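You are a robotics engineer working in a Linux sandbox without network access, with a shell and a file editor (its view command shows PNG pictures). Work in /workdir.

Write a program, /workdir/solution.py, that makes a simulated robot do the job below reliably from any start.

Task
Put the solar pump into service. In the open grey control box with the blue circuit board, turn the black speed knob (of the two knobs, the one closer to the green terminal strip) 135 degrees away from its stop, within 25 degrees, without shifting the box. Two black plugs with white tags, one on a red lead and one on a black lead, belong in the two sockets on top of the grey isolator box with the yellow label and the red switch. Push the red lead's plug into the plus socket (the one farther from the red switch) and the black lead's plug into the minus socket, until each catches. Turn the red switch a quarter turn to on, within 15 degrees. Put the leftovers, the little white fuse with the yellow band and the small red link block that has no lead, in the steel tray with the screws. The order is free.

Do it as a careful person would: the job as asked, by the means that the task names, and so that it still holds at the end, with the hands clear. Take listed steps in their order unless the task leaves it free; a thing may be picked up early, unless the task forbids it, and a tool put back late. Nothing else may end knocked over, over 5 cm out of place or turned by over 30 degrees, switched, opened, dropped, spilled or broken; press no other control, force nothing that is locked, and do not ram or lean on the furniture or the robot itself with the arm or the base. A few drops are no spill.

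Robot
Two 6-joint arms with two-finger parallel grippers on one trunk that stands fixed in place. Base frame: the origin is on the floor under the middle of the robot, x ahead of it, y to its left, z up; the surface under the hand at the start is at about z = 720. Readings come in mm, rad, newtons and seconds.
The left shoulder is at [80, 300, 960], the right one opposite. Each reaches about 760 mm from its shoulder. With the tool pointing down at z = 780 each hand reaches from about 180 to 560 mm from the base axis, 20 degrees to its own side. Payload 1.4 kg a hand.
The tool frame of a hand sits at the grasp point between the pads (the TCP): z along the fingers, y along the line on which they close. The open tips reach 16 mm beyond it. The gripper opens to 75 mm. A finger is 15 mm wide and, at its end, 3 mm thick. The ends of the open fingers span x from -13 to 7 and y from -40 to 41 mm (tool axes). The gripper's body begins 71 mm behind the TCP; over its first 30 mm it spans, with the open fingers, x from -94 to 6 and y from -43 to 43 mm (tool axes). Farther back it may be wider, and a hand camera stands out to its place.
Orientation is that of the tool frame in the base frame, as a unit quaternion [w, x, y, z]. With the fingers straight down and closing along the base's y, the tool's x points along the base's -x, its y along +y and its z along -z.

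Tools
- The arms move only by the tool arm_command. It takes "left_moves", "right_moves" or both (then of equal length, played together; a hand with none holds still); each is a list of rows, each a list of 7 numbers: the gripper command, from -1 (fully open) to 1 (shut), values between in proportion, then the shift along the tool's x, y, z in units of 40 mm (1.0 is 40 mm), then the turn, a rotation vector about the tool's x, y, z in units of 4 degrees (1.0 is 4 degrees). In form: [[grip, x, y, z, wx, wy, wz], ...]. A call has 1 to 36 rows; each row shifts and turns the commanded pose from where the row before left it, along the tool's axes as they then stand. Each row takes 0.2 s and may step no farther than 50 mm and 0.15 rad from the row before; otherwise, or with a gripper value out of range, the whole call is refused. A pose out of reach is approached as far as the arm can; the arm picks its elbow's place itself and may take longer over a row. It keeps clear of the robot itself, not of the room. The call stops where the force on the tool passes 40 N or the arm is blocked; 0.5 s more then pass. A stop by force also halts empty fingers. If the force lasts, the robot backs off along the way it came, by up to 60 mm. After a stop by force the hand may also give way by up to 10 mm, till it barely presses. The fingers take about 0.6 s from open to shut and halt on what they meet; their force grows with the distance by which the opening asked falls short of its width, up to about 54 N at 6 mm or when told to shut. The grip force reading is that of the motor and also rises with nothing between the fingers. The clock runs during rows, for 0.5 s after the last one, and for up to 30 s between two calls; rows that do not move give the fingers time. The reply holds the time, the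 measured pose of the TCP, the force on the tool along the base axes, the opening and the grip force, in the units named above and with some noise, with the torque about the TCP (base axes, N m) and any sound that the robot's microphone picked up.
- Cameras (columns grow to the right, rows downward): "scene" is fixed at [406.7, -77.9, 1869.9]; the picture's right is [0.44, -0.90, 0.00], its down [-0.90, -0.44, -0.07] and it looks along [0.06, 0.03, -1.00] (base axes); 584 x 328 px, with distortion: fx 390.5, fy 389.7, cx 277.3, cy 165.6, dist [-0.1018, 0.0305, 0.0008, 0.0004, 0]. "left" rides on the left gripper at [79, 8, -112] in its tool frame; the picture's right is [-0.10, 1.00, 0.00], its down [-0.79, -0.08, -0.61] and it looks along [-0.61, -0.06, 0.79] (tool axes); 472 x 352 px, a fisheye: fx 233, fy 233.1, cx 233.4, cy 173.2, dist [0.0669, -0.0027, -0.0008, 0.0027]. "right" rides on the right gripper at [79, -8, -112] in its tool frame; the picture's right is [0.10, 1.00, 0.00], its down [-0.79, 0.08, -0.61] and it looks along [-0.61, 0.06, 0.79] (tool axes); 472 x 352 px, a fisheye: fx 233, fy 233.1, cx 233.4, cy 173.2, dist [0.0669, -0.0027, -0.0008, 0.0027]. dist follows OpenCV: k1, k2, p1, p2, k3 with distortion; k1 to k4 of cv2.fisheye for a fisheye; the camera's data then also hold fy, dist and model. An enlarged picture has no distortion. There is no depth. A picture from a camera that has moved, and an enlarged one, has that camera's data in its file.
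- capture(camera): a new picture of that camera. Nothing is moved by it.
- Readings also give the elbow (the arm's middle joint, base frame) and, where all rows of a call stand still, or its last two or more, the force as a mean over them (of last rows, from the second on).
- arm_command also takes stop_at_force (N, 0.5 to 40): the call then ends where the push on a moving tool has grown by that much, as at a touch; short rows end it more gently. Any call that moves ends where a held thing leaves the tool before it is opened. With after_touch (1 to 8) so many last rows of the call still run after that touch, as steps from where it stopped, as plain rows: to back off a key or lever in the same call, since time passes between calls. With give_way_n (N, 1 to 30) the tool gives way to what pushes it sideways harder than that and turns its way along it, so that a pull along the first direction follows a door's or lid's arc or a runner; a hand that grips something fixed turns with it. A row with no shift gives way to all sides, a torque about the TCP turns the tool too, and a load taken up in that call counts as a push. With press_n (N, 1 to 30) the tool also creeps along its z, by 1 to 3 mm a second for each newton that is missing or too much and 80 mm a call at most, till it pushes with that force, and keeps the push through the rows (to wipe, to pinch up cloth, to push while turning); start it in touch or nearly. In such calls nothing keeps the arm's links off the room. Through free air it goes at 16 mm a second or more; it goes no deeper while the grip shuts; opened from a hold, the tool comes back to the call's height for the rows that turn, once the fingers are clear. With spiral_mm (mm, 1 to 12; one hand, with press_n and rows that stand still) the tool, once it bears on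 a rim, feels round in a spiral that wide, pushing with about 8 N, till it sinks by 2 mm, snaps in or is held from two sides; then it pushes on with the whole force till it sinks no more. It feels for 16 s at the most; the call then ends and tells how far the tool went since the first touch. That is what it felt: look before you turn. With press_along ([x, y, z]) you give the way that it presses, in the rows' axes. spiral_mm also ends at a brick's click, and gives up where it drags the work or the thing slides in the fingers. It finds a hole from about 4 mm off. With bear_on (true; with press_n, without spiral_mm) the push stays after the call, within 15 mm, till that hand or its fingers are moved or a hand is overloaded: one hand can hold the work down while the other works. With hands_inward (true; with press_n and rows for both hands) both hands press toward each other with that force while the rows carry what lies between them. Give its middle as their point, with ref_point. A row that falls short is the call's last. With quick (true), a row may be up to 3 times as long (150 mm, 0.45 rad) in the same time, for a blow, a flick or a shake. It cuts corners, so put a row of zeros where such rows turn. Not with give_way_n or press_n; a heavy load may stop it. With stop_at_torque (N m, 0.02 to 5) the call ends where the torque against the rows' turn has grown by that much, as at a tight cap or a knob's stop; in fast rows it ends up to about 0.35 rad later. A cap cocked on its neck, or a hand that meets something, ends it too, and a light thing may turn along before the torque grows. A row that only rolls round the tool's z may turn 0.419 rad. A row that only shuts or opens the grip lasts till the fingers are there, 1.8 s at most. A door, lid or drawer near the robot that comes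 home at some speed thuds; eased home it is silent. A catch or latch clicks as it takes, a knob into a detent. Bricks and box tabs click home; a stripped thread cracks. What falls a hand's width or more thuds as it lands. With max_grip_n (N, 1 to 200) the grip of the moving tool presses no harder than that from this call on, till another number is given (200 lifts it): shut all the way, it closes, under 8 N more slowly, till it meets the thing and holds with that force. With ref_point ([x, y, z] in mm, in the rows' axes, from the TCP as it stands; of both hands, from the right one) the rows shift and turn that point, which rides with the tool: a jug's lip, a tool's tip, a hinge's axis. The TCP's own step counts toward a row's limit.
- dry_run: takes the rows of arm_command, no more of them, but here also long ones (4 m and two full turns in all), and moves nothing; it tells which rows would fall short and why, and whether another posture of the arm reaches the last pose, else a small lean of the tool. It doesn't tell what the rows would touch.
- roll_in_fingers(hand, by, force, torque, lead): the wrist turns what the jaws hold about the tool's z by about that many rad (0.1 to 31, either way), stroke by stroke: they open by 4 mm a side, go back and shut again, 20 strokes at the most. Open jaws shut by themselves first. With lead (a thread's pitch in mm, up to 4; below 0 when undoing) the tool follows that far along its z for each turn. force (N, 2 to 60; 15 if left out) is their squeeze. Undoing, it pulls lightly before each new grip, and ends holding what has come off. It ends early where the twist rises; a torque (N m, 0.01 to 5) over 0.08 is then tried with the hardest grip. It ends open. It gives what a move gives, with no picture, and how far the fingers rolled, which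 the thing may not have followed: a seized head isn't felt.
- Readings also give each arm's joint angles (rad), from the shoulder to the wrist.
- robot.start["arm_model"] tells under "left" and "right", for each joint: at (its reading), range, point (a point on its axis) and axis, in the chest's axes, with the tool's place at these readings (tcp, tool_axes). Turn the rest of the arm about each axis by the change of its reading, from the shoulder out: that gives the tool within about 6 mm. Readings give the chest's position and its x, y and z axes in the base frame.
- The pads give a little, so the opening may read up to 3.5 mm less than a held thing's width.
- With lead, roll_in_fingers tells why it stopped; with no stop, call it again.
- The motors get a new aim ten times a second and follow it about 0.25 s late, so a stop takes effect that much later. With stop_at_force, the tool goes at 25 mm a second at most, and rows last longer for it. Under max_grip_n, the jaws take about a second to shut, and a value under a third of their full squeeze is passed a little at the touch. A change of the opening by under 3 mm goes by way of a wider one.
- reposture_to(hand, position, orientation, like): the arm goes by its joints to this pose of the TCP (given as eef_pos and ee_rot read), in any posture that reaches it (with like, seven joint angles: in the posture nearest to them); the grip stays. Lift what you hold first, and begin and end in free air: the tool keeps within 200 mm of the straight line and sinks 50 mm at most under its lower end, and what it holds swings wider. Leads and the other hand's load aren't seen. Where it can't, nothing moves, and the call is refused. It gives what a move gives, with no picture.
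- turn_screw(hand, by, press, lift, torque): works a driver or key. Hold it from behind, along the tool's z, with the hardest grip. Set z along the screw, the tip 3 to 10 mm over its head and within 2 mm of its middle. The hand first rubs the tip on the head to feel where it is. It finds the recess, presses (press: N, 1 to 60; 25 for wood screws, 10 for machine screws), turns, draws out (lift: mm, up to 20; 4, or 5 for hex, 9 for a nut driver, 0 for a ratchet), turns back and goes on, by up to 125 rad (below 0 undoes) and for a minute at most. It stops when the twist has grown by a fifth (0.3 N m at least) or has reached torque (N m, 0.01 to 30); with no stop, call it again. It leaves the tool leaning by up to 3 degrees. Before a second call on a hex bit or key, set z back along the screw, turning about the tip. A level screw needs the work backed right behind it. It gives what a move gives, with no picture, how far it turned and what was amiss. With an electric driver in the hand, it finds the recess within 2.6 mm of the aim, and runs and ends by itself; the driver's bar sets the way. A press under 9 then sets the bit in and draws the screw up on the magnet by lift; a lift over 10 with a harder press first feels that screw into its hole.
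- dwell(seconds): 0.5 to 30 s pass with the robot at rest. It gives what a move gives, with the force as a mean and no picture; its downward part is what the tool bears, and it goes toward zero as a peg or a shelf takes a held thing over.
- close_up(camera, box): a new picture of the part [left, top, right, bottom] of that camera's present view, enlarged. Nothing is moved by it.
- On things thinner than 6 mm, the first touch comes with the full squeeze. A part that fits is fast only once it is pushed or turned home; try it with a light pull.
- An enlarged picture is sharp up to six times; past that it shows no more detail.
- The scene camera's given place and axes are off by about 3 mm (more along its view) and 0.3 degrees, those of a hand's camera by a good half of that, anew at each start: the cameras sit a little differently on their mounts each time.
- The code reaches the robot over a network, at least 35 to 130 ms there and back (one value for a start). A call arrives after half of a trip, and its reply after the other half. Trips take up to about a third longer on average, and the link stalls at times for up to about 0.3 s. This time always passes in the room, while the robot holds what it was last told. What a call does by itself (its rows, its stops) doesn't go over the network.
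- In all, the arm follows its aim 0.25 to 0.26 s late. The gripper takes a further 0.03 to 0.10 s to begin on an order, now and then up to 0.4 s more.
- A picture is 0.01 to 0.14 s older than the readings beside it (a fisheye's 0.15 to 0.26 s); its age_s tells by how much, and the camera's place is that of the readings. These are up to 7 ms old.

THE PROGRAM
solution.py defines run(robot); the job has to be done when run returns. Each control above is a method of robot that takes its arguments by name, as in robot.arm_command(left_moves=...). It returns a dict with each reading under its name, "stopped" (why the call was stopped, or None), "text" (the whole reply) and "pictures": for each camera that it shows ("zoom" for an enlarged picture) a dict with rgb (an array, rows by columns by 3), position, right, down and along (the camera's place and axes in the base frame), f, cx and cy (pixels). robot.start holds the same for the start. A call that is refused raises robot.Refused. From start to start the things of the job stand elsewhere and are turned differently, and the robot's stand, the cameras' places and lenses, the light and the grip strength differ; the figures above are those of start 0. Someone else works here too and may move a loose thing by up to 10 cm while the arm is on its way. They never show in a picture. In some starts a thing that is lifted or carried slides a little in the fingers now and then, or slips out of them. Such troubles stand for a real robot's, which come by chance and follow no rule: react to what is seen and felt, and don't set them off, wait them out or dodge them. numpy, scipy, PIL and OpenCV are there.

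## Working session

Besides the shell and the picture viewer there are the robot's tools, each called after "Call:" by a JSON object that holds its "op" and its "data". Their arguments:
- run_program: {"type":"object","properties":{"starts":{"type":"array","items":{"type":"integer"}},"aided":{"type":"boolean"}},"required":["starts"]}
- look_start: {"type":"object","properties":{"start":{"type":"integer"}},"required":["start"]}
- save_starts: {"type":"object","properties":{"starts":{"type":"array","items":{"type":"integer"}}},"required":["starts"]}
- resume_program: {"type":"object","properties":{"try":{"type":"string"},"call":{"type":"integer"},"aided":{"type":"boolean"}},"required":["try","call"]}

Start 0 reads:
t: 0.0
left_eef_pos: [306.4, 301.1, 1030.4]
left_ee_rot: [0.002, 0.002, 1.0, 0.004]
left_force: [-0.4, 1.2, 0.0]
left_wrist_torque: [-0.02, 0.0, -0.01]
left_grip_width: 75.0
left_finger_force: 0.0
left_joint angles: [0.0, 0.084, 0.0, 1.536, 1.518, 1.578, -0.003]
left_elbow: [101.8, 300.1, 1222.9]
right_eef_pos: [241.1, -124.0, 1031.6]
right_ee_rot: [-0.006, -0.002, 1.0, -0.002]
right_force: [-0.2, -0.5, 0.8]
right_wrist_torque: [0.0, -0.03, -0.01]
right_grip_width: 75.0
right_finger_force: 0.1
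right_joint angles: [0.661, 0.08, 0.0, 1.538, 1.536, 1.566, 0.656]
right_elbow: [93.2, -274.9, 1223.0]
chest position: [-0.1, -0.1, 959.9]
chest axes: [[1.0, 0.0, 0.0], [0.0, 1.0, 0.0], [0.0, 0.0, 1.0]]
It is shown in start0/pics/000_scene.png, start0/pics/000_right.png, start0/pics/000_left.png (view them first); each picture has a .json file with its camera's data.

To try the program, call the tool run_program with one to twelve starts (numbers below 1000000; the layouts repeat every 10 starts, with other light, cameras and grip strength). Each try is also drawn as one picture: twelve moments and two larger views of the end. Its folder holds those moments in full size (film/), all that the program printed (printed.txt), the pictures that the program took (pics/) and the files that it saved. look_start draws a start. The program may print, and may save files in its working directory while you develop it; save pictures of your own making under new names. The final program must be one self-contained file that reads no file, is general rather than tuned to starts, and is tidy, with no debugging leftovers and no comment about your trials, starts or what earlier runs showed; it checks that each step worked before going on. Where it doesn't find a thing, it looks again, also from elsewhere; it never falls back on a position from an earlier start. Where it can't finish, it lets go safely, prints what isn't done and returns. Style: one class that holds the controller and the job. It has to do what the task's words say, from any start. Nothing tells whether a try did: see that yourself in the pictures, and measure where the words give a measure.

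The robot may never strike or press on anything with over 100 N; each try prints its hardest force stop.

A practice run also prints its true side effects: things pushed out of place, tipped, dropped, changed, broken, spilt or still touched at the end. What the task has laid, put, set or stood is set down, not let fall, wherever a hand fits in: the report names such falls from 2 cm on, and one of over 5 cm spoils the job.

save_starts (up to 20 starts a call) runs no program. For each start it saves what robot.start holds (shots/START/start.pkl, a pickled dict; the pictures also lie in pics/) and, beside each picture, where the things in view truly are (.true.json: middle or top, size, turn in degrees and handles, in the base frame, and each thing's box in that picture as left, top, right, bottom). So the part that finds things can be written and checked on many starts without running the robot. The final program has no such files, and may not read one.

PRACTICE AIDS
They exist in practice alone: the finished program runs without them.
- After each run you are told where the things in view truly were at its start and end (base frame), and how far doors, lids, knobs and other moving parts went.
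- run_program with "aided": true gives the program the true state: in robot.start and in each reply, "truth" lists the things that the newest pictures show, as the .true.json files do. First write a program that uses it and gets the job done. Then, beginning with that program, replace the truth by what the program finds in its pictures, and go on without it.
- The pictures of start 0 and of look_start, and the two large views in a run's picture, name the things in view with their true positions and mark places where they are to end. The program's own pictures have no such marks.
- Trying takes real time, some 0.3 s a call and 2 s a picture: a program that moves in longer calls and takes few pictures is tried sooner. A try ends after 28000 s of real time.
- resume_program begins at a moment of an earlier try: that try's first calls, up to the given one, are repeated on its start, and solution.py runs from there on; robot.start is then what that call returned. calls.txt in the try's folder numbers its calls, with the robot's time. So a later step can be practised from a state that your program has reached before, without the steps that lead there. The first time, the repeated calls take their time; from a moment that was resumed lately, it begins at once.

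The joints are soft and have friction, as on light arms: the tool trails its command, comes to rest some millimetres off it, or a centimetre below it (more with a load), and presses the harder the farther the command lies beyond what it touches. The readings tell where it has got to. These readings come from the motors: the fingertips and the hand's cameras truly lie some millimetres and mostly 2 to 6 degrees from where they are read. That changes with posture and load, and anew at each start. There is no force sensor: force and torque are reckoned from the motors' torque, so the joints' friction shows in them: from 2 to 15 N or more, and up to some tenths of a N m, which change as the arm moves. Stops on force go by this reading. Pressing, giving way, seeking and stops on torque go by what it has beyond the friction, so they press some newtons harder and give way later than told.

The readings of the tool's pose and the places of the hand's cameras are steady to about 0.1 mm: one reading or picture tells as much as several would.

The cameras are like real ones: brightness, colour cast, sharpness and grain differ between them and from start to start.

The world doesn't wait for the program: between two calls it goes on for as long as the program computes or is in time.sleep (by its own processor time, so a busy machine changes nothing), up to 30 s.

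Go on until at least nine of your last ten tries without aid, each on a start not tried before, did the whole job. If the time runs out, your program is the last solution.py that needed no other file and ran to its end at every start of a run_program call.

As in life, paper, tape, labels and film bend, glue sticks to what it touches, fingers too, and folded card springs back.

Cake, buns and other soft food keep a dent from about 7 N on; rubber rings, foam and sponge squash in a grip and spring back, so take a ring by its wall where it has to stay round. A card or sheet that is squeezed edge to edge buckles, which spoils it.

```bash
cd /workdir; ls -laR . | head -50; cat start0/pics/*.json; nproc; free -g; python3 -c "import cv2, numpy, scipy; print(cv2.__version__, numpy.__version__, scipy.__version__)"; pip list 2>/dev/null
```

```text
.:
total 16
drwxr-xr-x  4 agent agent 4096 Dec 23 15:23 .
drwxr-xr-x 22 root  root  4096 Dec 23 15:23 ..
drwxr-xr-x  2 agent agent 4096 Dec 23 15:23 pics
drwxr-xr-x  3 agent agent 4096 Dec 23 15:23 start0

./pics:
total 8
drwxr-xr-x 2 agent agent 4096 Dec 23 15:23 .
drwxr-xr-x 4 agent agent 4096 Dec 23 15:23 ..

./start0:
total 12
drwxr-xr-x 3 agent agent 4096 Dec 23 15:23 .
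drwxr-xr-x 4 agent agent 4096 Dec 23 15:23 ..
drwxr-xr-x 2 agent agent 4096 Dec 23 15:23 pics

./start0/pics:
total 896
drwxr-xr-x 2 agent agent   4096 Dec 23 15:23 .
drwxr-xr-x 3 agent agent   4096 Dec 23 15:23 ..
-rw-r--r-- 1 agent agent    273 Jan  1  1970 000_left.json
-rw-r--r-- 1 agent agent 258450 Jan  1  1970 000_left.png
-rw-r--r-- 1 agent agent    275 Jan  1  1970 000_right.json
-rw-r--r-- 1 agent agent 255085 Jan  1  1970 000_right.png
-rw-r--r-- 1 agent agent    273 Jan  1  1970 000_scene.json
-rw-r--r-- 1 agent agent 376025 Jan  1  1970 000_scene.png
{"position": [227.2, 307.1, 1143.0], "right": [0.1008, 0.9949, 0.0075], "down": [0.7835, -0.084, 0.6158], "along": [0.6132, -0.0562, -0.7879], "f": 233.0, "cx": 233.4, "cy": 173.2, "fy": 233.1, "dist": [0.0669, -0.0027, -0.0008, 0.0027], "model": "fisheye", "age_s": 0.206}{"position": [163.5, -131.8, 1144.8], "right": [-0.1023, 0.9947, -0.0025], "down": [0.7936, 0.0832, 0.6027], "along": [0.5997, 0.0596, -0.7979], "f": 233.0, "cx": 233.4, "cy": 173.2, "fy": 233.1, "dist": [0.0669, -0.0027, -0.0008, 0.0027], "model": "fisheye", "age_s": 0.226}{"position": [406.7, -77.9, 1869.9], "right": [0.4369, -0.8995, 0.0], "down": [-0.8976, -0.436, -0.0655], "along": [0.0589, 0.0286, -0.9979], "f": 390.5, "cx": 277.3, "cy": 165.6, "fy": 389.7, "dist": [-0.1018, 0.0305, 0.0008, 0.0004, 0], "model": "radial", "age_s": 0.023}2
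               total        used        free      shared  buff/cache   available
Mem:               3           0           3           0           0           3
Swap:              0           0           0
4.12.0 2.3.5 1.16.1
```

View /workdir/start0/pics/000_scene.png

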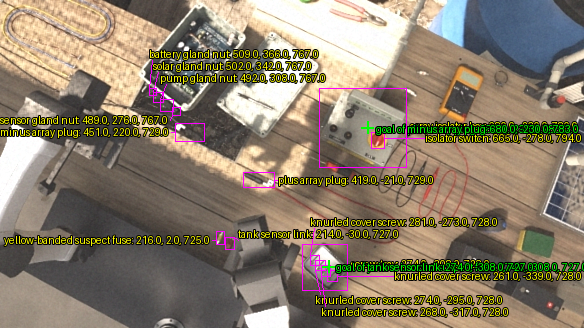

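View /workdir/start0/pics/000_right.png

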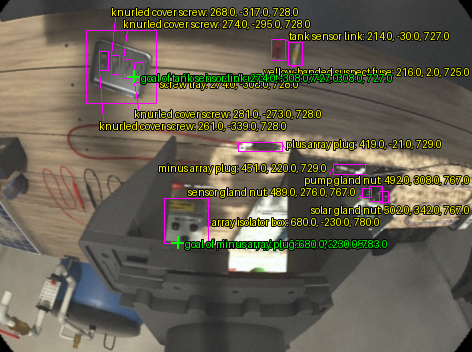

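View /workdir/start0/pics/000_left.png

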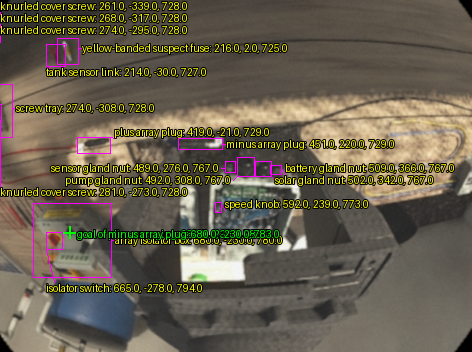

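Call:
{"op": "save_starts", "data": {"starts": [0,1,2,3,4,5,6,7,8,9,10,11,12,13,14,15,16,17,18,19]}}

```text
shots/0: start.pkl, pics/000_scene.true.json, pics/000_right.true.json, pics/000_left.true.json
shots/1: start.pkl, pics/000_scene.true.json, pics/000_right.true.json, pics/000_left.true.json
shots/2: start.pkl, pics/000_scene.true.json, pics/000_right.true.json, pics/000_left.true.json
shots/3: start.pkl, pics/000_scene.true.json, pics/000_right.true.json, pics/000_left.true.json
shots/4: start.pkl, pics/000_scene.true.json, pics/000_right.true.json, pics/000_left.true.json
shots/5: start.pkl, pics/000_scene.true.json, pics/000_right.true.json, pics/000_left.true.json
shots/6: start.pkl, pics/000_scene.true.json, pics/000_right.true.json, pics/000_left.true.json
shots/7: start.pkl, pics/000_scene.true.json, pics/000_right.true.json, pics/000_left.true.json
shots/8: start.pkl, pics/000_scene.true.json, pics/000_right.true.json, pics/000_left.true.json
shots/9: start.pkl, pics/000_scene.true.json, pics/000_right.true.json, pics/000_left.true.json
shots/10: start.pkl, pics/000_scene.true.json, pics/000_right.true.json, pics/000_left.true.json
shots/11: start.pkl, pics/000_scene.true.json, pics/000_right.true.json, pics/000_left.true.json
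shots/12: start.pkl, pics/000_scene.true.json, pics/000_right.true.json, pics/000_left.true.json
shots/13: start.pkl, pics/000_scene.true.json, pics/000_right.true.json, pics/000_left.true.json
shots/14: start.pkl, pics/000_scene.true.json, pics/000_right.true.json, pics/000_left.true.json
shots/15: start.pkl, pics/000_scene.true.json, pics/000_right.true.json, pics/000_left.true.json
shots/16: start.pkl, pics/000_scene.true.json, pics/000_right.true.json, pics/000_left.true.json
shots/17: start.pkl, pics/000_scene.true.json, pics/000_right.true.json, pics/000_left.true.json
shots/18: start.pkl, pics/000_scene.true.json, pics/000_right.true.json, pics/000_left.true.json
shots/19: start.pkl, pics/000_scene.true.json, pics/000_right.true.json, pics/000_left.true.json
```

```bash
cd /workdir; ls -R shots/0; cat shots/0/pics/000_scene.true.json; python3 -c "
import pickle
s=pickle.load(open('shots/0/start.pkl','rb'))
for k,v in s.items():
    if k=='pictures':
        for c,p in v.items(): print(c,{a:(b if a!='rgb' else b.shape) for a,b in p.items()})
    else: print(k,':',v)
"
```

```text
shots/0:
pics
start.pkl

shots/0/pics:
000_left.json
000_left.png
000_left.true.json
000_right.json
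000_right.png
000_right.true.json
000_scene.json
000_scene.png
000_scene.true.json
{"time_s": 0.0, "things": [{"name": "speed knob", "centre": [592.0, 239.0, 773.0], "handles": [[592.0, 239.0, 776.0]], "moves": "turns", "axis": [0.0, 0.0, -1.0], "pivot": [592.0, 239.0, 753.0], "now": 0.0, "shut_open": [0.0, 270.0]}, {"name": "plus array plug", "centre": [419.0, -21.0, 729.0], "size": [26.0, 17.0, 90.0], "yaw": 0.0, "tilt": 90, "foot_top_z": [719.0, 738.0], "box": [243, 172, 274, 187]}, {"name": "array isolator box", "centre": [680.0, -230.0, 780.0], "size": [224.0, 150.0, 120.0], "yaw": -90.0, "tilt": 0, "foot_top_z": [720.0, 840.0], "box": [319, 88, 406, 167]}, {"name": "minus array plug", "centre": [451.0, 220.0, 729.0], "size": [26.0, 17.0, 90.0], "yaw": 171.0, "tilt": 90, "foot_top_z": [719.0, 738.0], "box": [175, 123, 204, 141]}, {"name": "isolator switch", "centre": [665.0, -278.0, 794.0], "handles": [[666.0, -278.0, 802.0]], "moves": "turns", "axis": [0.0, 0.0, 1.0], "pivot": [666.0, -278.0, 784.0], "now": 0.0, "shut_open": [0.0, 90.0], "box": [371, 132, 384, 148]}, {"name": "yellow-banded suspect fuse", "centre": [216.0, 2.0, 725.0], "size": [38.0, 10.0, 10.0], "yaw": -177.0, "tilt": 0, "foot_top_z": [720.0, 730.0], "box": [216, 231, 224, 244]}, {"name": "screw tray", "centre": [274.0, -308.0, 728.0], "size": [90.0, 110.0, 16.0], "yaw": 163.0, "tilt": 0, "foot_top_z": [720.0, 736.0], "box": [302, 244, 347, 290]}, {"name": "tank sensor link", "centre": [214.0, -30.0, 727.0], "size": [16.0, 13.0, 32.0], "yaw": -90.0, "tilt": 90, "foot_top_z": [720.0, 733.0], "box": [225, 237, 234, 249]}, {"name": "sensor gland nut", "centre": [489.0, 276.0, 767.0], "handles": [[491.0, 276.0, 767.0]], "moves": "turns", "axis": [0.98, -0.21, 0.0], "pivot": [505.0, 273.0, 767.0], "now":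 0.0, "shut_open": [0.0, 180.0], "box": [172, 107, 180, 115]}, {"name": "pump gland nut", "centre": [492.0, 308.0, 767.0], "handles": [[495.0, 307.0, 767.0]], "moves": "turns", "axis": [0.98, -0.21, 0.0], "pivot": [512.0, 303.0, 767.0], "now": 0.0, "shut_open": [0.0, 180.0], "box": [160, 99, 173, 111]}, {"name": "solar gland nut", "centre": [502.0, 342.0, 767.0], "handles": [[504.0, 342.0, 767.0]], "moves": "turns", "axis": [0.98, -0.21, 0.0], "pivot": [519.0, 338.0, 767.0], "now": 0.0, "shut_open": [0.0, 180.0], "box": [153, 92, 163, 102]}, {"name": "battery gland nut", "centre": [509.0, 366.0, 767.0], "handles": [[511.0, 365.0, 767.0]], "moves": "turns", "axis": [0.98, -0.21, 0.0], "pivot": [524.0, 363.0, 767.0], "now": 0.0, "shut_open": [0.0, 180.0], "box": [149, 88, 156, 95]}, {"name": "knurled cover screw", "centre": [281.0, -273.0, 728.0], "size": [11.0, 11.0, 35.0], "yaw": -148.0, "tilt": 82, "foot_top_z": [720.0, 737.0], "box": [310, 255, 319, 265]}, {"name": "knurled cover screw", "centre": [274.0, -295.0, 728.0], "size": [11.0, 11.0, 35.0], "yaw": -148.0, "tilt": 82, "foot_top_z": [720.0, 737.0], "box": [315, 260, 325, 270]}, {"name": "knurled cover screw", "centre": [268.0, -317.0, 728.0], "size": [11.0, 11.0, 35.0], "yaw": -148.0, "tilt": 82, "foot_top_z": [720.0, 737.0], "box": [321, 265, 330, 276]}, {"name": "knurled cover screw", "centre": [261.0, -339.0, 728.0], "size": [11.0, 11.0, 35.0], "yaw": -148.0, "tilt": 82, "foot_top_z": [720.0, 737.0], "box": [327, 270, 337, 281]}]}stopped : None
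text : t: 0.0
left_eef_pos: [306.4, 301.1, 1030.4]
left_ee_rot: [0.002, 0.002, 1.0, 0.004]
left_force: [-0.4, 1.2, 0.0]
left_wrist_torque: [-0.02, 0.0, -0.01]
left_grip_width: 75.0
left_finger_force: 0.0
left_joint angles: [0.0, 0.084, 0.0, 1.536, 1.518, 1.578, -0.003]
left_elbow: [101.8, 300.1, 1222.9]
right_eef_pos: [241.1, -124.0, 1031.6]
right_ee_rot: [-0.006, -0.002, 1.0, -0.002]
right_force: [-0.2, -0.5, 0.8]
right_wrist_torque: [0.0, -0.03, -0.01]
right_grip_width: 75.0
right_finger_force: 0.1
right_joint angles: [0.661, 0.08, 0.0, 1.538, 1.536, 1.566, 0.656]
right_elbow: [93.2, -274.9, 1223.0]
chest position: [-0.1, -0.1, 959.9]
chest axes: [[1.0, 0.0, 0.0], [0.0, 1.0, 0.0], [0.0, 0.0, 1.0]]
t : 0.0
left_eef_pos : [306.4, 301.1, 1030.4]
left_ee_rot : [0.002, 0.002, 1.0, 0.004]
left_force : [-0.4, 1.2, 0.0]
left_wrist_torque : [-0.02, 0.0, -0.01]
left_grip_width : 75.0
left_finger_force : 0.0
left_joint angles : [0.0, 0.084, 0.0, 1.536, 1.518, 1.578, -0.003]
left_elbow : [101.8, 300.1, 1222.9]
right_eef_pos : [241.1, -124.0, 1031.6]
right_ee_rot : [-0.006, -0.002, 1.0, -0.002]
right_force : [-0.2, -0.5, 0.8]
right_wrist_torque : [0.0, -0.03, -0.01]
right_grip_width : 75.0
right_finger_force : 0.1
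right_joint angles : [0.661, 0.08, 0.0, 1.538, 1.536, 1.566, 0.656]
right_elbow : [93.2, -274.9, 1223.0]
chest position : [-0.1, -0.1, 959.9]
chest axes : [[1.0, 0.0, 0.0], [0.0, 1.0, 0.0], [0.0, 0.0, 1.0]]
scene {'position': array([ 406.7,  -77.9, 1869.9]), 'right': array([ 0.4369, -0.8995,  0.    ]), 'down': array([-0.8976, -0.436 , -0.0655]), 'along': array([ 0.0589,  0.0286, -0.9979]), 'f': 390.5, 'cx': 277.3, 'cy': 165.6, 'fy': 389.7, 'dist': array([-0.1018,  0.0305,  0.0008,  0.0004,  0.    ]), 'model': 'radial', 'age_s': 0.023, 'rgb': (328, 584, 3)}
right {'position': array([ 163.5, -131.8, 1144.8]), 'right': array([-0.1023,  0.9947, -0.0025]), 'down': array([0.7936, 0.0832, 0.6027]), 'along': array([ 0.5997,  0.0596, -0.7979]), 'f': 233.0, 'cx': 233.4, 'cy': 173.2, 'fy': 233.1, 'dist': array([ 0.0669, -0.0027, -0.0008,  0.0027]), 'model': 'fisheye', 'age_s': 0.226, 'rgb': (352, 472, 3)}
left {'position': array([ 227.2,  307.1, 1143. ]), 'right': array([0.1008, 0.9949, 0.0075]), 'down': array([ 0.7835, -0.084 ,  0.6158]), 'along': array([ 0.6132, -0.0562, -0.7879]), 'f': 233.0, 'cx': 233.4, 'cy': 173.2, 'fy': 233.1, 'dist': array([ 0.0669, -0.0027, -0.0008,  0.0027]), 'model': 'fisheye', 'age_s': 0.206, 'rgb': (352, 472, 3)}
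arm_model : {'left': {'at': [0.0, 0.0829, 0.0, 1.53641, 1.51791, 1.57708, -0.00419], 'range': [[-2.58309, 3.01942], [-1.53589, 2.05949], [0.0, 0.0], [0.03491, 3.05433], [-1.53589, 1.53589], [0.03491, 3.10669], [-2.05949, 2.05949]], 'point': [[60.0, 300.0, -40.9], [80.0, 300.0, 0.0], [80.0, 300.0, 0.0], [101.9, 300.0, 263.1], [349.5, 300.0, 311.1], [389.3, 300.0, 237.3], [350.0, 300.2, 201.8]], 'axis': [[0.0, 0.0, -1.0], [-0.0001, 1.0, 0.0], [0.0, 0.0, 0.0], [-0.0001, 1.0, 0.0], [-0.0001, 1.0, 0.0], [1.0, 0.0001, 0.0043], [-0.0043, -0.0063, 1.0]], 'slides': [False, False, False, False, False, False, False], 'tcp': [306.5, 301.2, 70.6], 'tool_axes': [[-1.0, 0.0041, -0.0043], [0.004, 1.0, 0.0063], [0.0043, 0.0063, -1.0]]}, 'right': {'at': [0.66113, 0.08046, 0.0, 1.53816, 1.53554, 1.56643, 0.65712], 'range': [[-2.58309, 3.01942], [-1.53589, 2.05949], [0.0, 0.0], [0.03491, 3.05433], [-1.53589, 1.53589], [0.03491, 3.10669], [-2.05949, 2.05949]], 'point': [[60.0, -300.0, -40.9], [75.8, -287.7, 0.0], [75.8, -287.7, 0.0], [92.5, -274.7, 263.1], [287.9, -122.6, 311.4], [318.4, -99.0, 236.9], [286.8, -123.4, 202.1]], 'axis': [[0.0, 0.0, 1.0], [-0.614, 0.7893, 0.0], [0.0, 0.0, 0.0], [-0.614, 0.7893, 0.0], [-0.614, 0.7893, 0.0], [-0.7892, -0.614, 0.0125], [-0.0126, -0.0042, -0.9999]], 'slides': [False, False, False, False, False, False, False], 'tcp': [241.1, -124.1, 71.6], 'tool_axes': [[-0.9999, -0.0041, 0.0126], [-0.0041, 1.0, -0.0042], [-0.0126, -0.0042, -0.9999]]}}
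```

```bash
cd /workdir; mkdir -p v; python3 -c "
import cv2, numpy as np
ims=[cv2.imread(f'shots/{i}/pics/000_scene.png') for i in range(10)]
print([i.shape for i in ims])
cv2.imwrite('v/a.png',cv2.resize(ims[0],None,fx=3,fy=3,interpolation=cv2.INTER_CUBIC))
cv2.imwrite('v/b.png',np.vstack([np.hstack(ims[i:i+3]) for i in (1,4,7)]))
"
```

```text
[(328, 584, 3), (328, 584, 3), (328, 584, 3), (328, 584, 3), (328, 584, 3), (328, 584, 3), (328, 584, 3), (328, 584, 3), (328, 584, 3), (328, 584, 3)]
```

View /workdir/v/a.png

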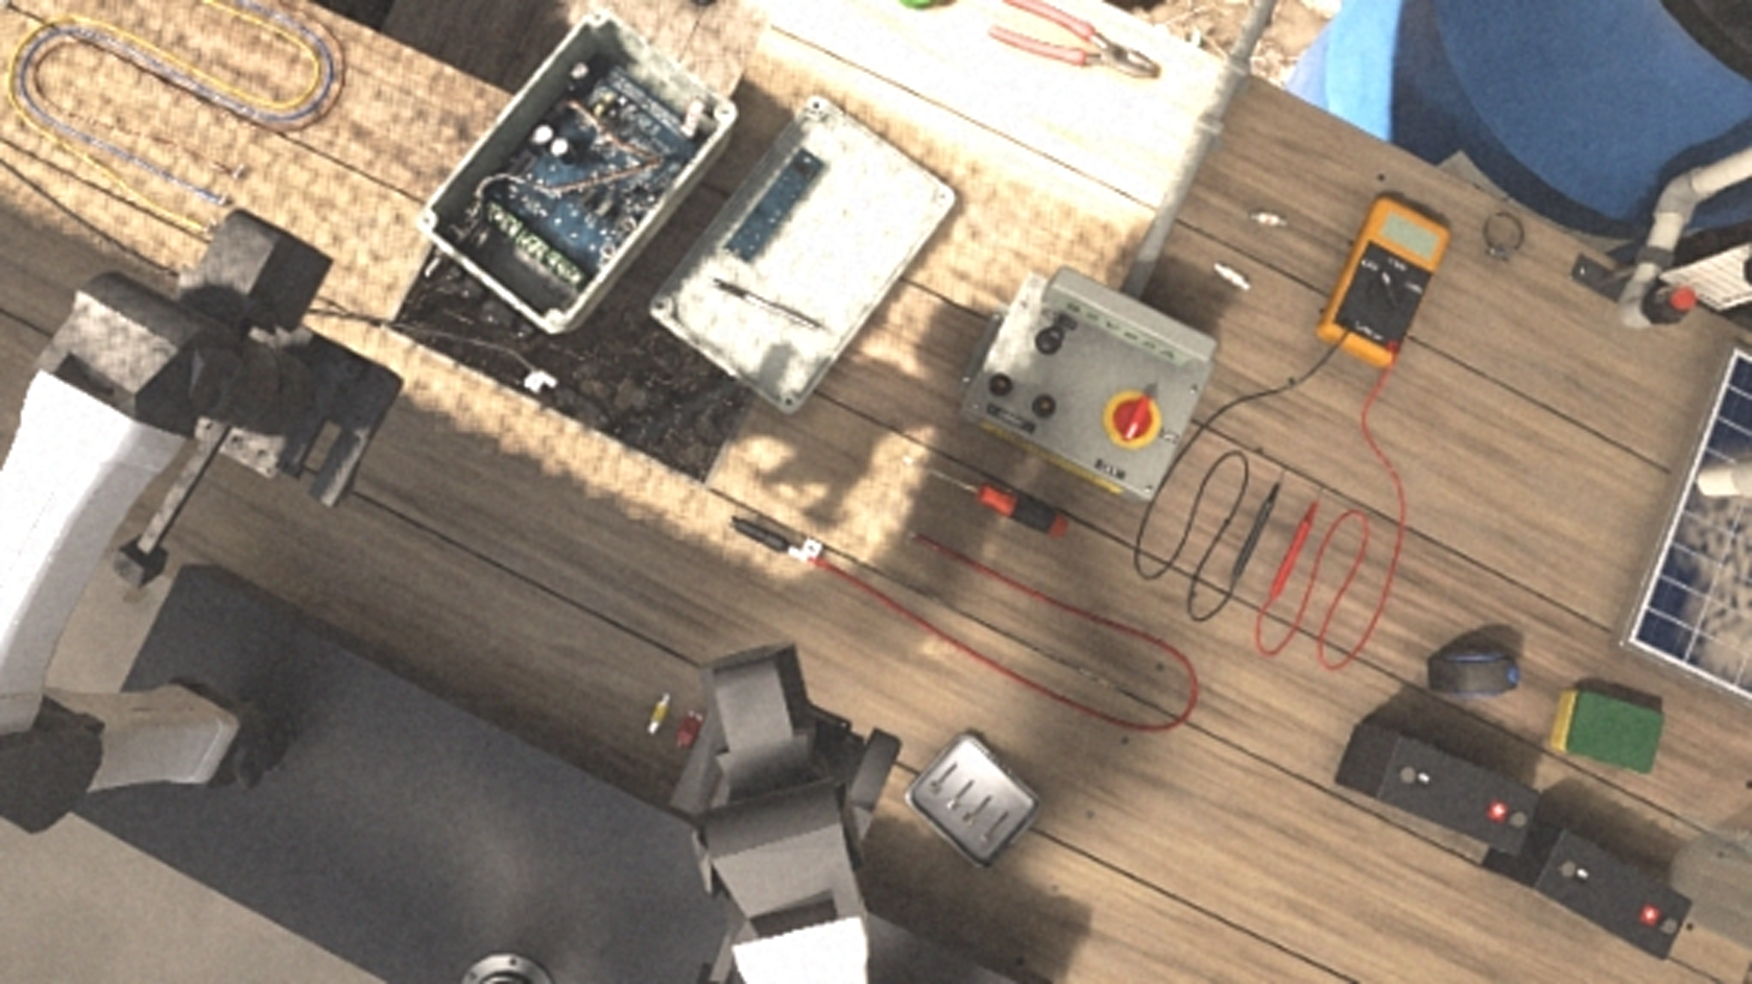

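View /workdir/v/b.png

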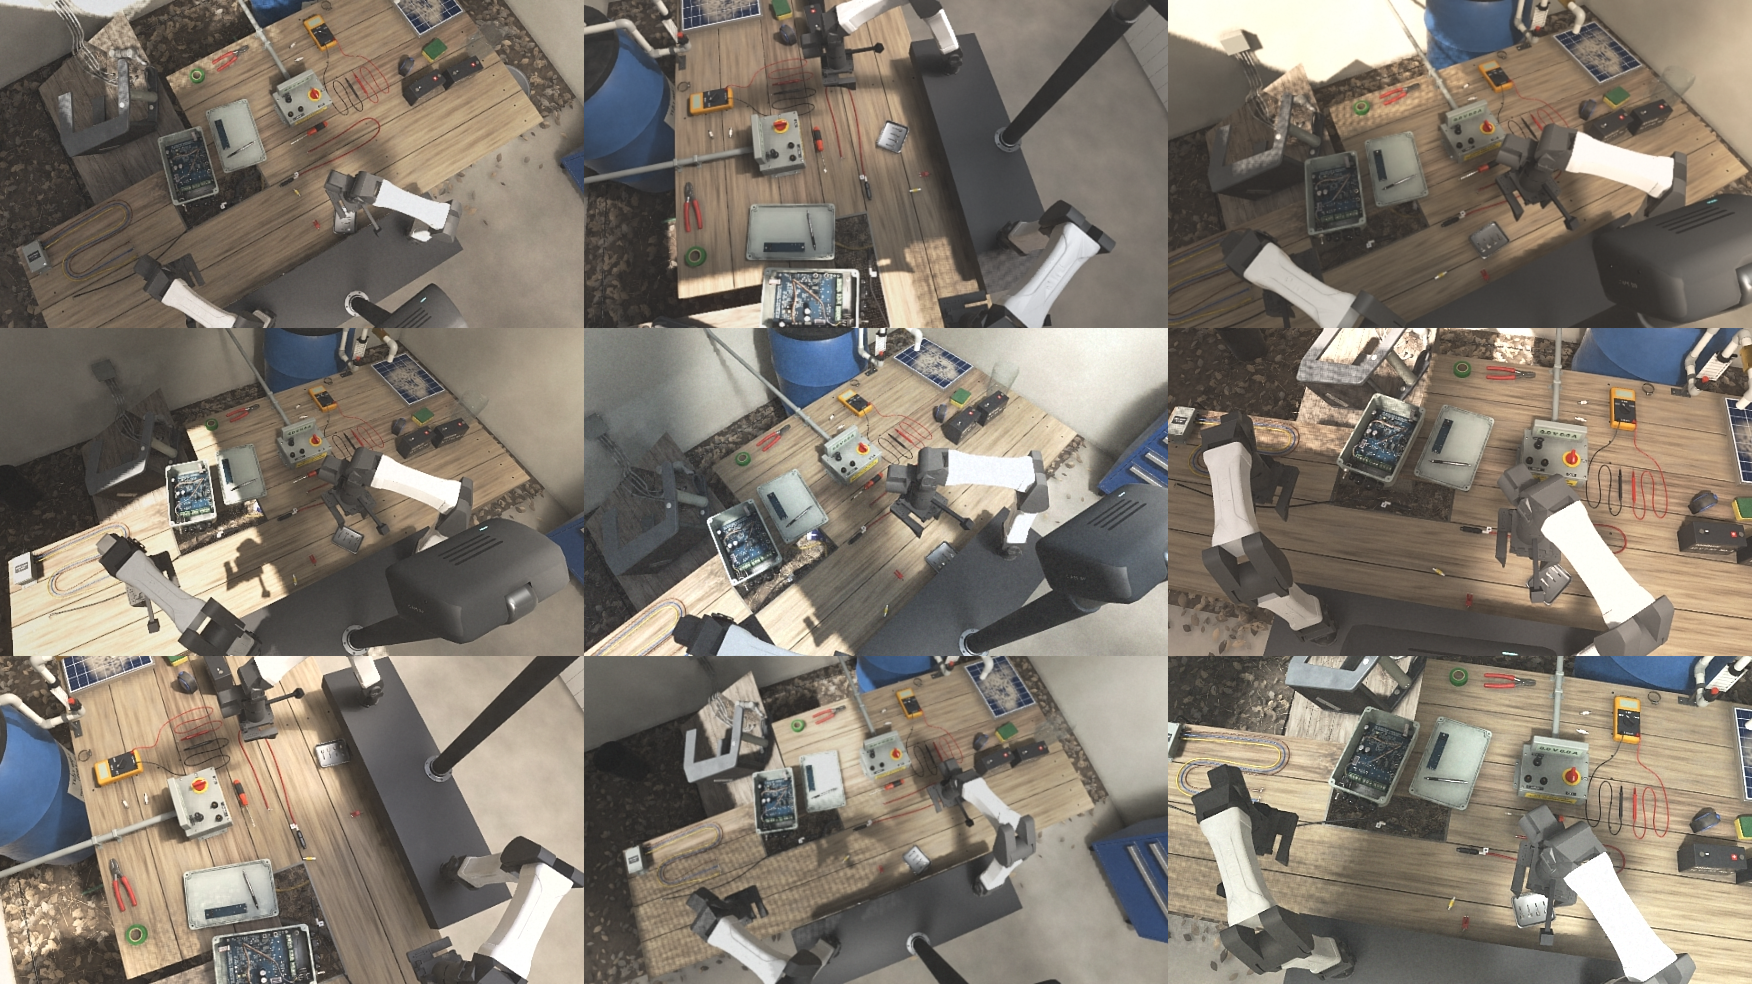

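```bash
cd /workdir; python3 -c "
import json,pickle
for i in range(20):
    th={}
    for c in ('scene','left','right'):
        for t in json.load(open(f'shots/{i}/pics/000_{c}.true.json'))['things']:
            th.setdefault(t['name'],t)
    s=pickle.load(open(f'shots/{i}/start.pkl','rb'))
    print('==',i,s['left_eef_pos'],s['right_eef_pos'],s['chest position'],s['pictures']['scene']['position'],s['pictures']['scene']['along'],s['pictures']['scene']['right'],s['pictures']['scene']['f'])
    if i<11:
      for n,t in th.items():
        if 'gland' in n or 'cover screw' in n: continue
        print('   ',n,t['centre'],t.get('yaw'),t.get('tilt'),t.get('size'),t.get('now'),t.get('shut_open'),t.get('axis'),t.get('foot_top_z'))
"
```

```text
== 0 [306.4, 301.1, 1030.4] [241.1, -124.0, 1031.6] [-0.1, -0.1, 959.9] [ 406.7  -77.9 1869.9] [ 0.0589  0.0286 -0.9979] [ 0.4369 -0.8995  0.    ] 390.5
    speed knob [592.0, 239.0, 773.0] None None None 0.0 [0.0, 270.0] [0.0, 0.0, -1.0] None
    plus array plug [419.0, -21.0, 729.0] 0.0 90 [26.0, 17.0, 90.0] None None None [719.0, 738.0]
    array isolator box [680.0, -230.0, 780.0] -90.0 0 [224.0, 150.0, 120.0] None None None [720.0, 840.0]
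    minus array plug [451.0, 220.0, 729.0] 171.0 90 [26.0, 17.0, 90.0] None None None [719.0, 738.0]
    isolator switch [665.0, -278.0, 794.0] None None None 0.0 [0.0, 90.0] [0.0, 0.0, 1.0] None
    yellow-banded suspect fuse [216.0, 2.0, 725.0] -177.0 0 [38.0, 10.0, 10.0] None None None [720.0, 730.0]
    screw tray [274.0, -308.0, 728.0] 163.0 0 [90.0, 110.0, 16.0] None None None [720.0, 736.0]
    tank sensor link [214.0, -30.0, 727.0] -90.0 90 [16.0, 13.0, 32.0] None None None [720.0, 733.0]
== 1 [270.6, 450.9, 1028.1] [242.9, -123.4, 1031.6] [0.0, 0.1, 960.0] [ 243.2  154.2 2287.5] [ 0.1818 -0.1009 -0.9781] [-0.4851 -0.8745  0.    ] 398.3
    plus array plug [469.0, -21.0, 729.0] 0.0 90 [26.0, 17.0, 90.0] None None None [719.0, 738.0]
    array isolator box [730.0, -230.0, 780.0] -90.0 0 [224.0, 150.0, 120.0] None None None [720.0, 840.0]
    minus array plug [501.0, 220.0, 729.0] 171.0 90 [26.0, 17.0, 90.0] None None None [719.0, 738.0]
    isolator switch [715.0, -278.0, 794.0] None None None 0.0 [0.0, 90.0] [0.0, 0.0, 1.0] None
    yellow-banded suspect fuse [410.0, -25.0, 725.0] -167.0 0 [38.0, 10.0, 10.0] None None None [720.0, 730.0]
    screw tray [222.0, -135.0, 728.0] -124.0 0 [90.0, 110.0, 16.0] None None None [720.0, 736.0]
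    tank sensor link [264.0, -30.0, 727.0] -90.0 90 [16.0, 13.0, 32.0] None None None [720.0, 733.0]
    black array lead [467.0, 582.0, 723.0] None None None None None None None
== 2 [254.8, 469.5, 1029.4] [397.9, -303.1, 884.3] [-0.1, 0.1, 960.1] [ 504.1  356.7 1854.3] [-0.0679 -0.336  -0.9394] [-0.9802  0.1981  0.    ] 349.9
    plus array plug [419.0, 29.0, 729.0] 0.0 90 [26.0, 17.0, 90.0] None None None [719.0, 738.0]
    array isolator box [680.0, -180.0, 780.0] -90.0 0 [224.0, 150.0, 120.0] None None None [720.0, 840.0]
    minus array plug [451.0, 270.0, 729.0] 171.0 90 [26.0, 17.0, 90.0] None None None [719.0, 738.0]
    isolator switch [665.0, -228.0, 794.0] None None None 0.0 [0.0, 90.0] [0.0, 0.0, 1.0] None
    yellow-banded suspect fuse [259.0, 70.0, 725.0] -1.0 0 [38.0, 10.0, 10.0] None None None [720.0, 730.0]
    screw tray [287.0, -137.0, 728.0] 147.0 0 [90.0, 110.0, 16.0] None None None [720.0, 736.0]
    tank sensor link [214.0, 20.0, 727.0] -90.0 90 [16.0, 13.0, 32.0] None None None [720.0, 733.0]
    red array lead [440.0, -243.0, 723.0] None None None None None None None
    terminal screwdriver [547.0, -137.0, 732.0] 2.0 90 [24.0, 24.0, 174.0] None None None [718.0, 746.0]
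    P+ fork lug [475.0, -105.0, 724.0] 114.0 90 [7.0, 17.0, 30.0] None None None [720.0, 727.0]
    black test probe [642.0, -399.0, 726.0] -90.0 91 [13.0, 13.0, 125.0] None None None [718.0, 734.0]
    black test lead [655.0, -346.0, 727.0] None None None None None None None
== 3 [248.9, 474.0, 1029.3] [251.1, -107.4, 1030.3] [0.1, -0.0, 960.0] [  -2.2  258.5 1858.7] [ 0.4685 -0.2235 -0.8547] [-0.4305 -0.9026  0.    ] 370.9
    plus array plug [419.0, 29.0, 729.0] 0.0 90 [26.0, 17.0, 90.0] None None None [719.0, 738.0]
    array isolator box [680.0, -180.0, 780.0] -90.0 0 [224.0, 150.0, 120.0] None None None [720.0, 840.0]
    minus array plug [451.0, 270.0, 729.0] 171.0 90 [26.0, 17.0, 90.0] None None None [719.0, 738.0]
    isolator switch [665.0, -228.0, 794.0] None None None 0.0 [0.0, 90.0] [0.0, 0.0, 1.0] None
    yellow-banded suspect fuse [270.0, 142.0, 725.0] -86.0 0 [38.0, 10.0, 10.0] None None None [720.0, 730.0]
    screw tray [306.0, -44.0, 728.0] -173.0 0 [90.0, 110.0, 16.0] None None None [720.0, 736.0]
    tank sensor link [214.0, 20.0, 727.0] -90.0 90 [16.0, 13.0, 32.0] None None None [720.0, 733.0]
    black array lead [417.0, 632.0, 723.0] None None None None None None None
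== 4 [270.4, 451.9, 1029.9] [247.2, -117.2, 1031.6] [-0.1, 0.1, 959.9] [  13.9  234.6 1870. ] [ 0.4361 -0.2059 -0.876 ] [-0.427  -0.9043  0.    ] 312.2
    plus array plug [469.0, -21.0, 729.0] 0.0 90 [26.0, 17.0, 90.0] None None None [719.0, 738.0]
    array isolator box [730.0, -230.0, 780.0] -90.0 0 [224.0, 150.0, 120.0] None None None [720.0, 840.0]
    minus array plug [501.0, 220.0, 729.0] 171.0 90 [26.0, 17.0, 90.0] None None None [719.0, 738.0]
    isolator switch [715.0, -278.0, 794.0] None None None 0.0 [0.0, 90.0] [0.0, 0.0, 1.0] None
    yellow-banded suspect fuse [222.0, 67.0, 725.0] 171.0 0 [38.0, 10.0, 10.0] None None None [720.0, 730.0]
    screw tray [277.0, -190.0, 728.0] -54.0 0 [90.0, 110.0, 16.0] None None None [720.0, 736.0]
    tank sensor link [264.0, -30.0, 727.0] -90.0 90 [16.0, 13.0, 32.0] None None None [720.0, 733.0]
    black array lead [467.0, 582.0, 723.0] None None None None None None None
== 5 [270.0, 453.0, 1029.8] [256.7, -95.0, 1030.4] [-0.0, 0.1, 960.1] [  83.9  314.8 1877.8] [ 0.3786 -0.3449 -0.8589] [-0.6735 -0.7392  0.    ] 343.7
    plus array plug [469.0, -21.0, 729.0] 0.0 90 [26.0, 17.0, 90.0] None None None [719.0, 738.0]
    array isolator box [730.0, -230.0, 780.0] -90.0 0 [224.0, 150.0, 120.0] None None None [720.0, 840.0]
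    minus array plug [501.0, 220.0, 729.0] 171.0 90 [26.0, 17.0, 90.0] None None None [719.0, 738.0]
    isolator switch [715.0, -278.0, 794.0] None None None 0.0 [0.0, 90.0] [0.0, 0.0, 1.0] None
    yellow-banded suspect fuse [205.0, 90.0, 725.0] -58.0 0 [38.0, 10.0, 10.0] None None None [720.0, 730.0]
    screw tray [197.0, -188.0, 728.0] 177.0 0 [90.0, 110.0, 16.0] None None None [720.0, 736.0]
    tank sensor link [264.0, -30.0, 727.0] -90.0 90 [16.0, 13.0, 32.0] None None None [720.0, 733.0]
    black array lead [467.0, 582.0, 723.0] None None None None None None None
    P+ fork lug [525.0, -155.0, 724.0] 114.0 90 [7.0, 17.0, 30.0] None None None [720.0, 727.0]
== 6 [273.2, 448.7, 1028.7] [247.2, -117.6, 1031.8] [-0.2, -0.2, 960.0] [   9.2    5.4 1881.7] [ 0.4022  0.0631 -0.9134] [ 0.155  -0.9879  0.    ] 418.4
    plus array plug [419.0, -21.0, 729.0] 0.0 90 [26.0, 17.0, 90.0] None None None [719.0, 738.0]
    array isolator box [680.0, -230.0, 780.0] -90.0 0 [224.0, 150.0, 120.0] None None None [720.0, 840.0]
    minus array plug [451.0, 220.0, 729.0] 171.0 90 [26.0, 17.0, 90.0] None None None [719.0, 738.0]
    isolator switch [665.0, -278.0, 794.0] None None None 0.0 [0.0, 90.0] [0.0, 0.0, 1.0] None
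    yellow-banded suspect fuse [278.0, 64.0, 725.0] -113.0 0 [38.0, 10.0, 10.0] None None None [720.0, 730.0]
    screw tray [297.0, -244.0, 728.0] 53.0 0 [90.0, 110.0, 16.0] None None None [720.0, 736.0]
    tank sensor link [214.0, -30.0, 727.0] -90.0 90 [16.0, 13.0, 32.0] None None None [720.0, 733.0]
    black array lead [417.0, 582.0, 723.0] None None None None None None None
== 7 [255.6, 467.6, 1031.0] [397.4, -299.8, 884.6] [0.1, 0.1, 959.9] [ 566.6  239.  1872. ] [-0.0857 -0.2397 -0.967 ] [-0.9416  0.3368  0.    ] 359.0
    plus array plug [419.0, 29.0, 729.0] 0.0 90 [26.0, 17.0, 90.0] None None None [719.0, 738.0]
    array isolator box [680.0, -180.0, 780.0] -90.0 0 [224.0, 150.0, 120.0] None None None [720.0, 840.0]
    minus array plug [451.0, 270.0, 729.0] 171.0 90 [26.0, 17.0, 90.0] None None None [719.0, 738.0]
    isolator switch [665.0, -228.0, 794.0] None None None 0.0 [0.0, 90.0] [0.0, 0.0, 1.0] None
    yellow-banded suspect fuse [413.0, 108.0, 725.0] -20.0 0 [38.0, 10.0, 10.0] None None None [720.0, 730.0]
    screw tray [203.0, -207.0, 728.0] -95.0 0 [90.0, 110.0, 16.0] None None None [720.0, 736.0]
    tank sensor link [214.0, 20.0, 727.0] -90.0 90 [16.0, 13.0, 32.0] None None None [720.0, 733.0]
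    red array lead [440.0, -243.0, 723.0] None None None None None None None
    terminal screwdriver [547.0, -137.0, 732.0] 2.0 90 [24.0, 24.0, 174.0] None None None [718.0, 746.0]
    P+ fork lug [475.0, -105.0, 724.0] 114.0 90 [7.0, 17.0, 30.0] None None None [720.0, 727.0]
    black test probe [642.0, -399.0, 726.0] -90.0 91 [13.0, 13.0, 125.0] None None None [718.0, 734.0]
    black test lead [655.0, -346.0, 727.0] None None None None None None None
== 8 [254.8, 475.0, 1029.6] [394.1, -299.8, 884.4] [0.1, -0.0, 960.0] [ 262.6  113.8 1909.6] [ 0.1866 -0.0703 -0.9799] [-0.3523 -0.9359  0.    ] 270.2
    plus array plug [469.0, 29.0, 729.0] 0.0 90 [26.0, 17.0, 90.0] None None None [719.0, 738.0]
    array isolator box [730.0, -180.0, 780.0] -90.0 0 [224.0, 150.0, 120.0] None None None [720.0, 840.0]
    minus array plug [501.0, 270.0, 729.0] 171.0 90 [26.0, 17.0, 90.0] None None None [719.0, 738.0]
    isolator switch [715.0, -228.0, 794.0] None None None 0.0 [0.0, 90.0] [0.0, 0.0, 1.0] None
    yellow-banded suspect fuse [359.0, 146.0, 725.0] -65.0 0 [38.0, 10.0, 10.0] None None None [720.0, 730.0]
    screw tray [243.0, -140.0, 728.0] -69.0 0 [90.0, 110.0, 16.0] None None None [720.0, 736.0]
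    tank sensor link [264.0, 20.0, 727.0] -90.0 90 [16.0, 13.0, 32.0] None None None [720.0, 733.0]
    red array lead [490.0, -243.0, 723.0] None None None None None None None
    terminal screwdriver [597.0, -137.0, 732.0] 2.0 90 [24.0, 24.0, 174.0] None None None [718.0, 746.0]
    P+ fork lug [525.0, -105.0, 724.0] 114.0 90 [7.0, 17.0, 30.0] None None None [720.0, 727.0]
    black test probe [692.0, -399.0, 726.0] -90.0 91 [13.0, 13.0, 125.0] None None None [718.0, 734.0]
    black test lead [705.0, -346.0, 727.0] None None None None None None None
== 9 [256.3, 468.4, 1029.9] [254.2, -101.3, 1031.6] [-0.0, -0.0, 960.0] [ 117.7   60.1 1909.5] [ 0.3069  0.0461 -0.9506] [ 0.1485 -0.9889  0.    ] 422.9
    plus array plug [419.0, 29.0, 729.0] 0.0 90 [26.0, 17.0, 90.0] None None None [719.0, 738.0]
    array isolator box [680.0, -180.0, 780.0] -90.0 0 [224.0, 150.0, 120.0] None None None [720.0, 840.0]
    minus array plug [451.0, 270.0, 729.0] 171.0 90 [26.0, 17.0, 90.0] None None None [719.0, 738.0]
    isolator switch [665.0, -228.0, 794.0] None None None 0.0 [0.0, 90.0] [0.0, 0.0, 1.0] None
    yellow-banded suspect fuse [260.0, 66.0, 725.0] -19.0 0 [38.0, 10.0, 10.0] None None None [720.0, 730.0]
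    screw tray [278.0, -160.0, 728.0] -160.0 0 [90.0, 110.0, 16.0] None None None [720.0, 736.0]
    tank sensor link [214.0, 20.0, 727.0] -90.0 90 [16.0, 13.0, 32.0] None None None [720.0, 733.0]
    P+ fork lug [475.0, -105.0, 724.0] 114.0 90 [7.0, 17.0, 30.0] None None None [720.0, 727.0]
== 10 [277.2, 443.0, 1027.7] [274.5, -189.5, 1031.4] [-0.0, -0.1, 959.9] [ 408.  -233.2 1871.8] [-0.0597  0.1683 -0.9839] [0.9424 0.3345 0.    ] 332.4
    plus array plug [419.0, -21.0, 729.0] 0.0 90 [26.0, 17.0, 90.0] None None None [719.0, 738.0]
    array isolator box [680.0, -230.0, 780.0] -90.0 0 [224.0, 150.0, 120.0] None None None [720.0, 840.0]
    minus array plug [451.0, 220.0, 729.0] 171.0 90 [26.0, 17.0, 90.0] None None None [719.0, 738.0]
    isolator switch [665.0, -278.0, 794.0] None None None 0.0 [0.0, 90.0] [0.0, 0.0, 1.0] None
    yellow-banded suspect fuse [216.0, 2.0, 725.0] -177.0 0 [38.0, 10.0, 10.0] None None None [720.0, 730.0]
    screw tray [274.0, -308.0, 728.0] 163.0 0 [90.0, 110.0, 16.0] None None None [720.0, 736.0]
    tank sensor link [214.0, -30.0, 727.0] -90.0 90 [16.0, 13.0, 32.0] None None None [720.0, 733.0]
    black array lead [417.0, 582.0, 723.0] None None None None None None None
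    red array lead [440.0, -293.0, 723.0] None None None None None None None
== 11 [309.9, 301.6, 1032.5] [252.5, -101.5, 1030.8] [0.1, -0.2, 960.1] [ 101.   209.5 1839.4] [ 0.3837 -0.2024 -0.901 ] [-0.4666 -0.8845  0.    ] 284.9
== 12 [254.6, 469.2, 1029.8] [398.1, -303.4, 884.4] [0.0, -0.1, 960.3] [ 652.   230.3 1841.6] [-0.1872 -0.2425 -0.9519] [-0.7915  0.6111  0.    ] 370.3
== 13 [249.1, 474.5, 1031.3] [399.8, -302.4, 888.8] [-0.1, 0.1, 960.0] [ 634.4   31.3 1858.3] [-0.2633  0.0338 -0.9641] [0.1274 0.9919 0.    ] 318.5
== 14 [305.6, 300.3, 1033.3] [296.1, -160.1, 1034.1] [-0.1, 0.0, 960.0] [ 587.7  255.1 1842.4] [-0.0693 -0.2927 -0.9537] [-0.9731  0.2305  0.    ] 355.2
== 15 [305.9, 300.1, 1032.8] [298.5, -156.3, 1033.7] [-0.0, 0.1, 960.1] [  76.4 -163.7 1836.7] [ 0.3509  0.1051 -0.9305] [ 0.2869 -0.958   0.    ] 297.2
== 16 [306.6, 299.7, 1031.0] [242.0, -123.8, 1032.2] [0.1, 0.0, 960.3] [ 552.5  273.  1818.1] [-0.0891 -0.3165 -0.9444] [-0.9626  0.2711  0.    ] 353.3
== 17 [255.5, 467.4, 1029.3] [253.9, -102.8, 1031.1] [-0.2, -0.0, 960.0] [ 142.1  204.1 1907.7] [ 0.3353 -0.1721 -0.9263] [-0.4567 -0.8896  0.    ] 346.3
== 18 [252.3, 471.2, 1028.3] [394.7, -300.4, 885.3] [0.1, -0.1, 960.1] [ 127.5  -59.8 1871.9] [ 0.2815  0.0923 -0.9551] [ 0.3117 -0.9502  0.    ] 296.1
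== 19 [256.2, 467.6, 1028.5] [247.1, -121.1, 1034.4] [-0.0, -0.0, 959.8] [ 154.8   39.8 1915.2] [ 0.253   0.0475 -0.9663] [ 0.1845 -0.9828  0.    ] 417.4
```

```bash
cd /workdir; cat > solution.py <<'EOF'
import numpy as np, cv2, pickle, os, time, sys
def proj(p, X):
    R=np.array([p['right'],p['down'],p['along']])
    c=R@(np.array(X,float)-p['position'])
    K=np.array([[p['f'],0,p['cx']],[0,p.get('fy',p['f']),p['cy']],[0,0,1]])
    return cv2.projectPoints(c[None],np.zeros(3),np.zeros(3),K,np.array(p['dist']))[0].ravel()
def run(robot):
    print(os.getcwd(), os.listdir('.'), sys.version, os.cpu_count(), os.path.exists('/workdir/shots'))
    print([a for a in dir(robot) if not a.startswith('_')])
    s=robot.start
    p=s['pictures']['scene']
    for name,X,w in [('iso',(680,-230,790),50),('box',(610,300,760),50),('knob',(592,239,773),24),('plus',(419,-21,729),24),('minus',(451,220,729),24),('tray',(274,-308,728),30),('fuse',(216,-14,725),24)]:
        u,v=proj(p,X)
        t=time.time()
        r=robot.close_up(camera='scene',box=[int(u-w),int(max(0,v-w)),int(u+w),int(v+w)])
        z=r['pictures']['zoom']
        print(name,time.time()-t,{k:(v if k!='rgb' else v.shape) for k,v in z.items()},list(r['pictures']))
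    print(r['text'])
    print(r.keys())
    t=time.time()
    r=robot.arm_command(left_moves=[[-1,0,0,0.5,0,0,0]]*2)
    print(time.time()-t,r['text'],list(r['pictures']))
    r=robot.dry_run(left_moves=[[-1,-10,0,0.5,0,0,0]])
    print(r['text'],r.keys())
    r=robot.dwell(seconds=0.5)
    print(r['text'],list(r['pictures']))
    r=robot.capture(camera='left')
    print(r['text'],list(r['pictures']))
    r=robot.close_up(camera='left',box=[180,160,280,260])
    z=r['pictures']['zoom']
    print({k:(v if k!='rgb' else v.shape) for k,v in z.items()},list(r['pictures']))
    r=robot.close_up(camera='left',box=[0,0,472,352])
    z=r['pictures']['zoom']
    print({k:(v if k!='rgb' else v.shape) for k,v in z.items()},list(r['pictures']))
EOF
```

```text
(no output)
```

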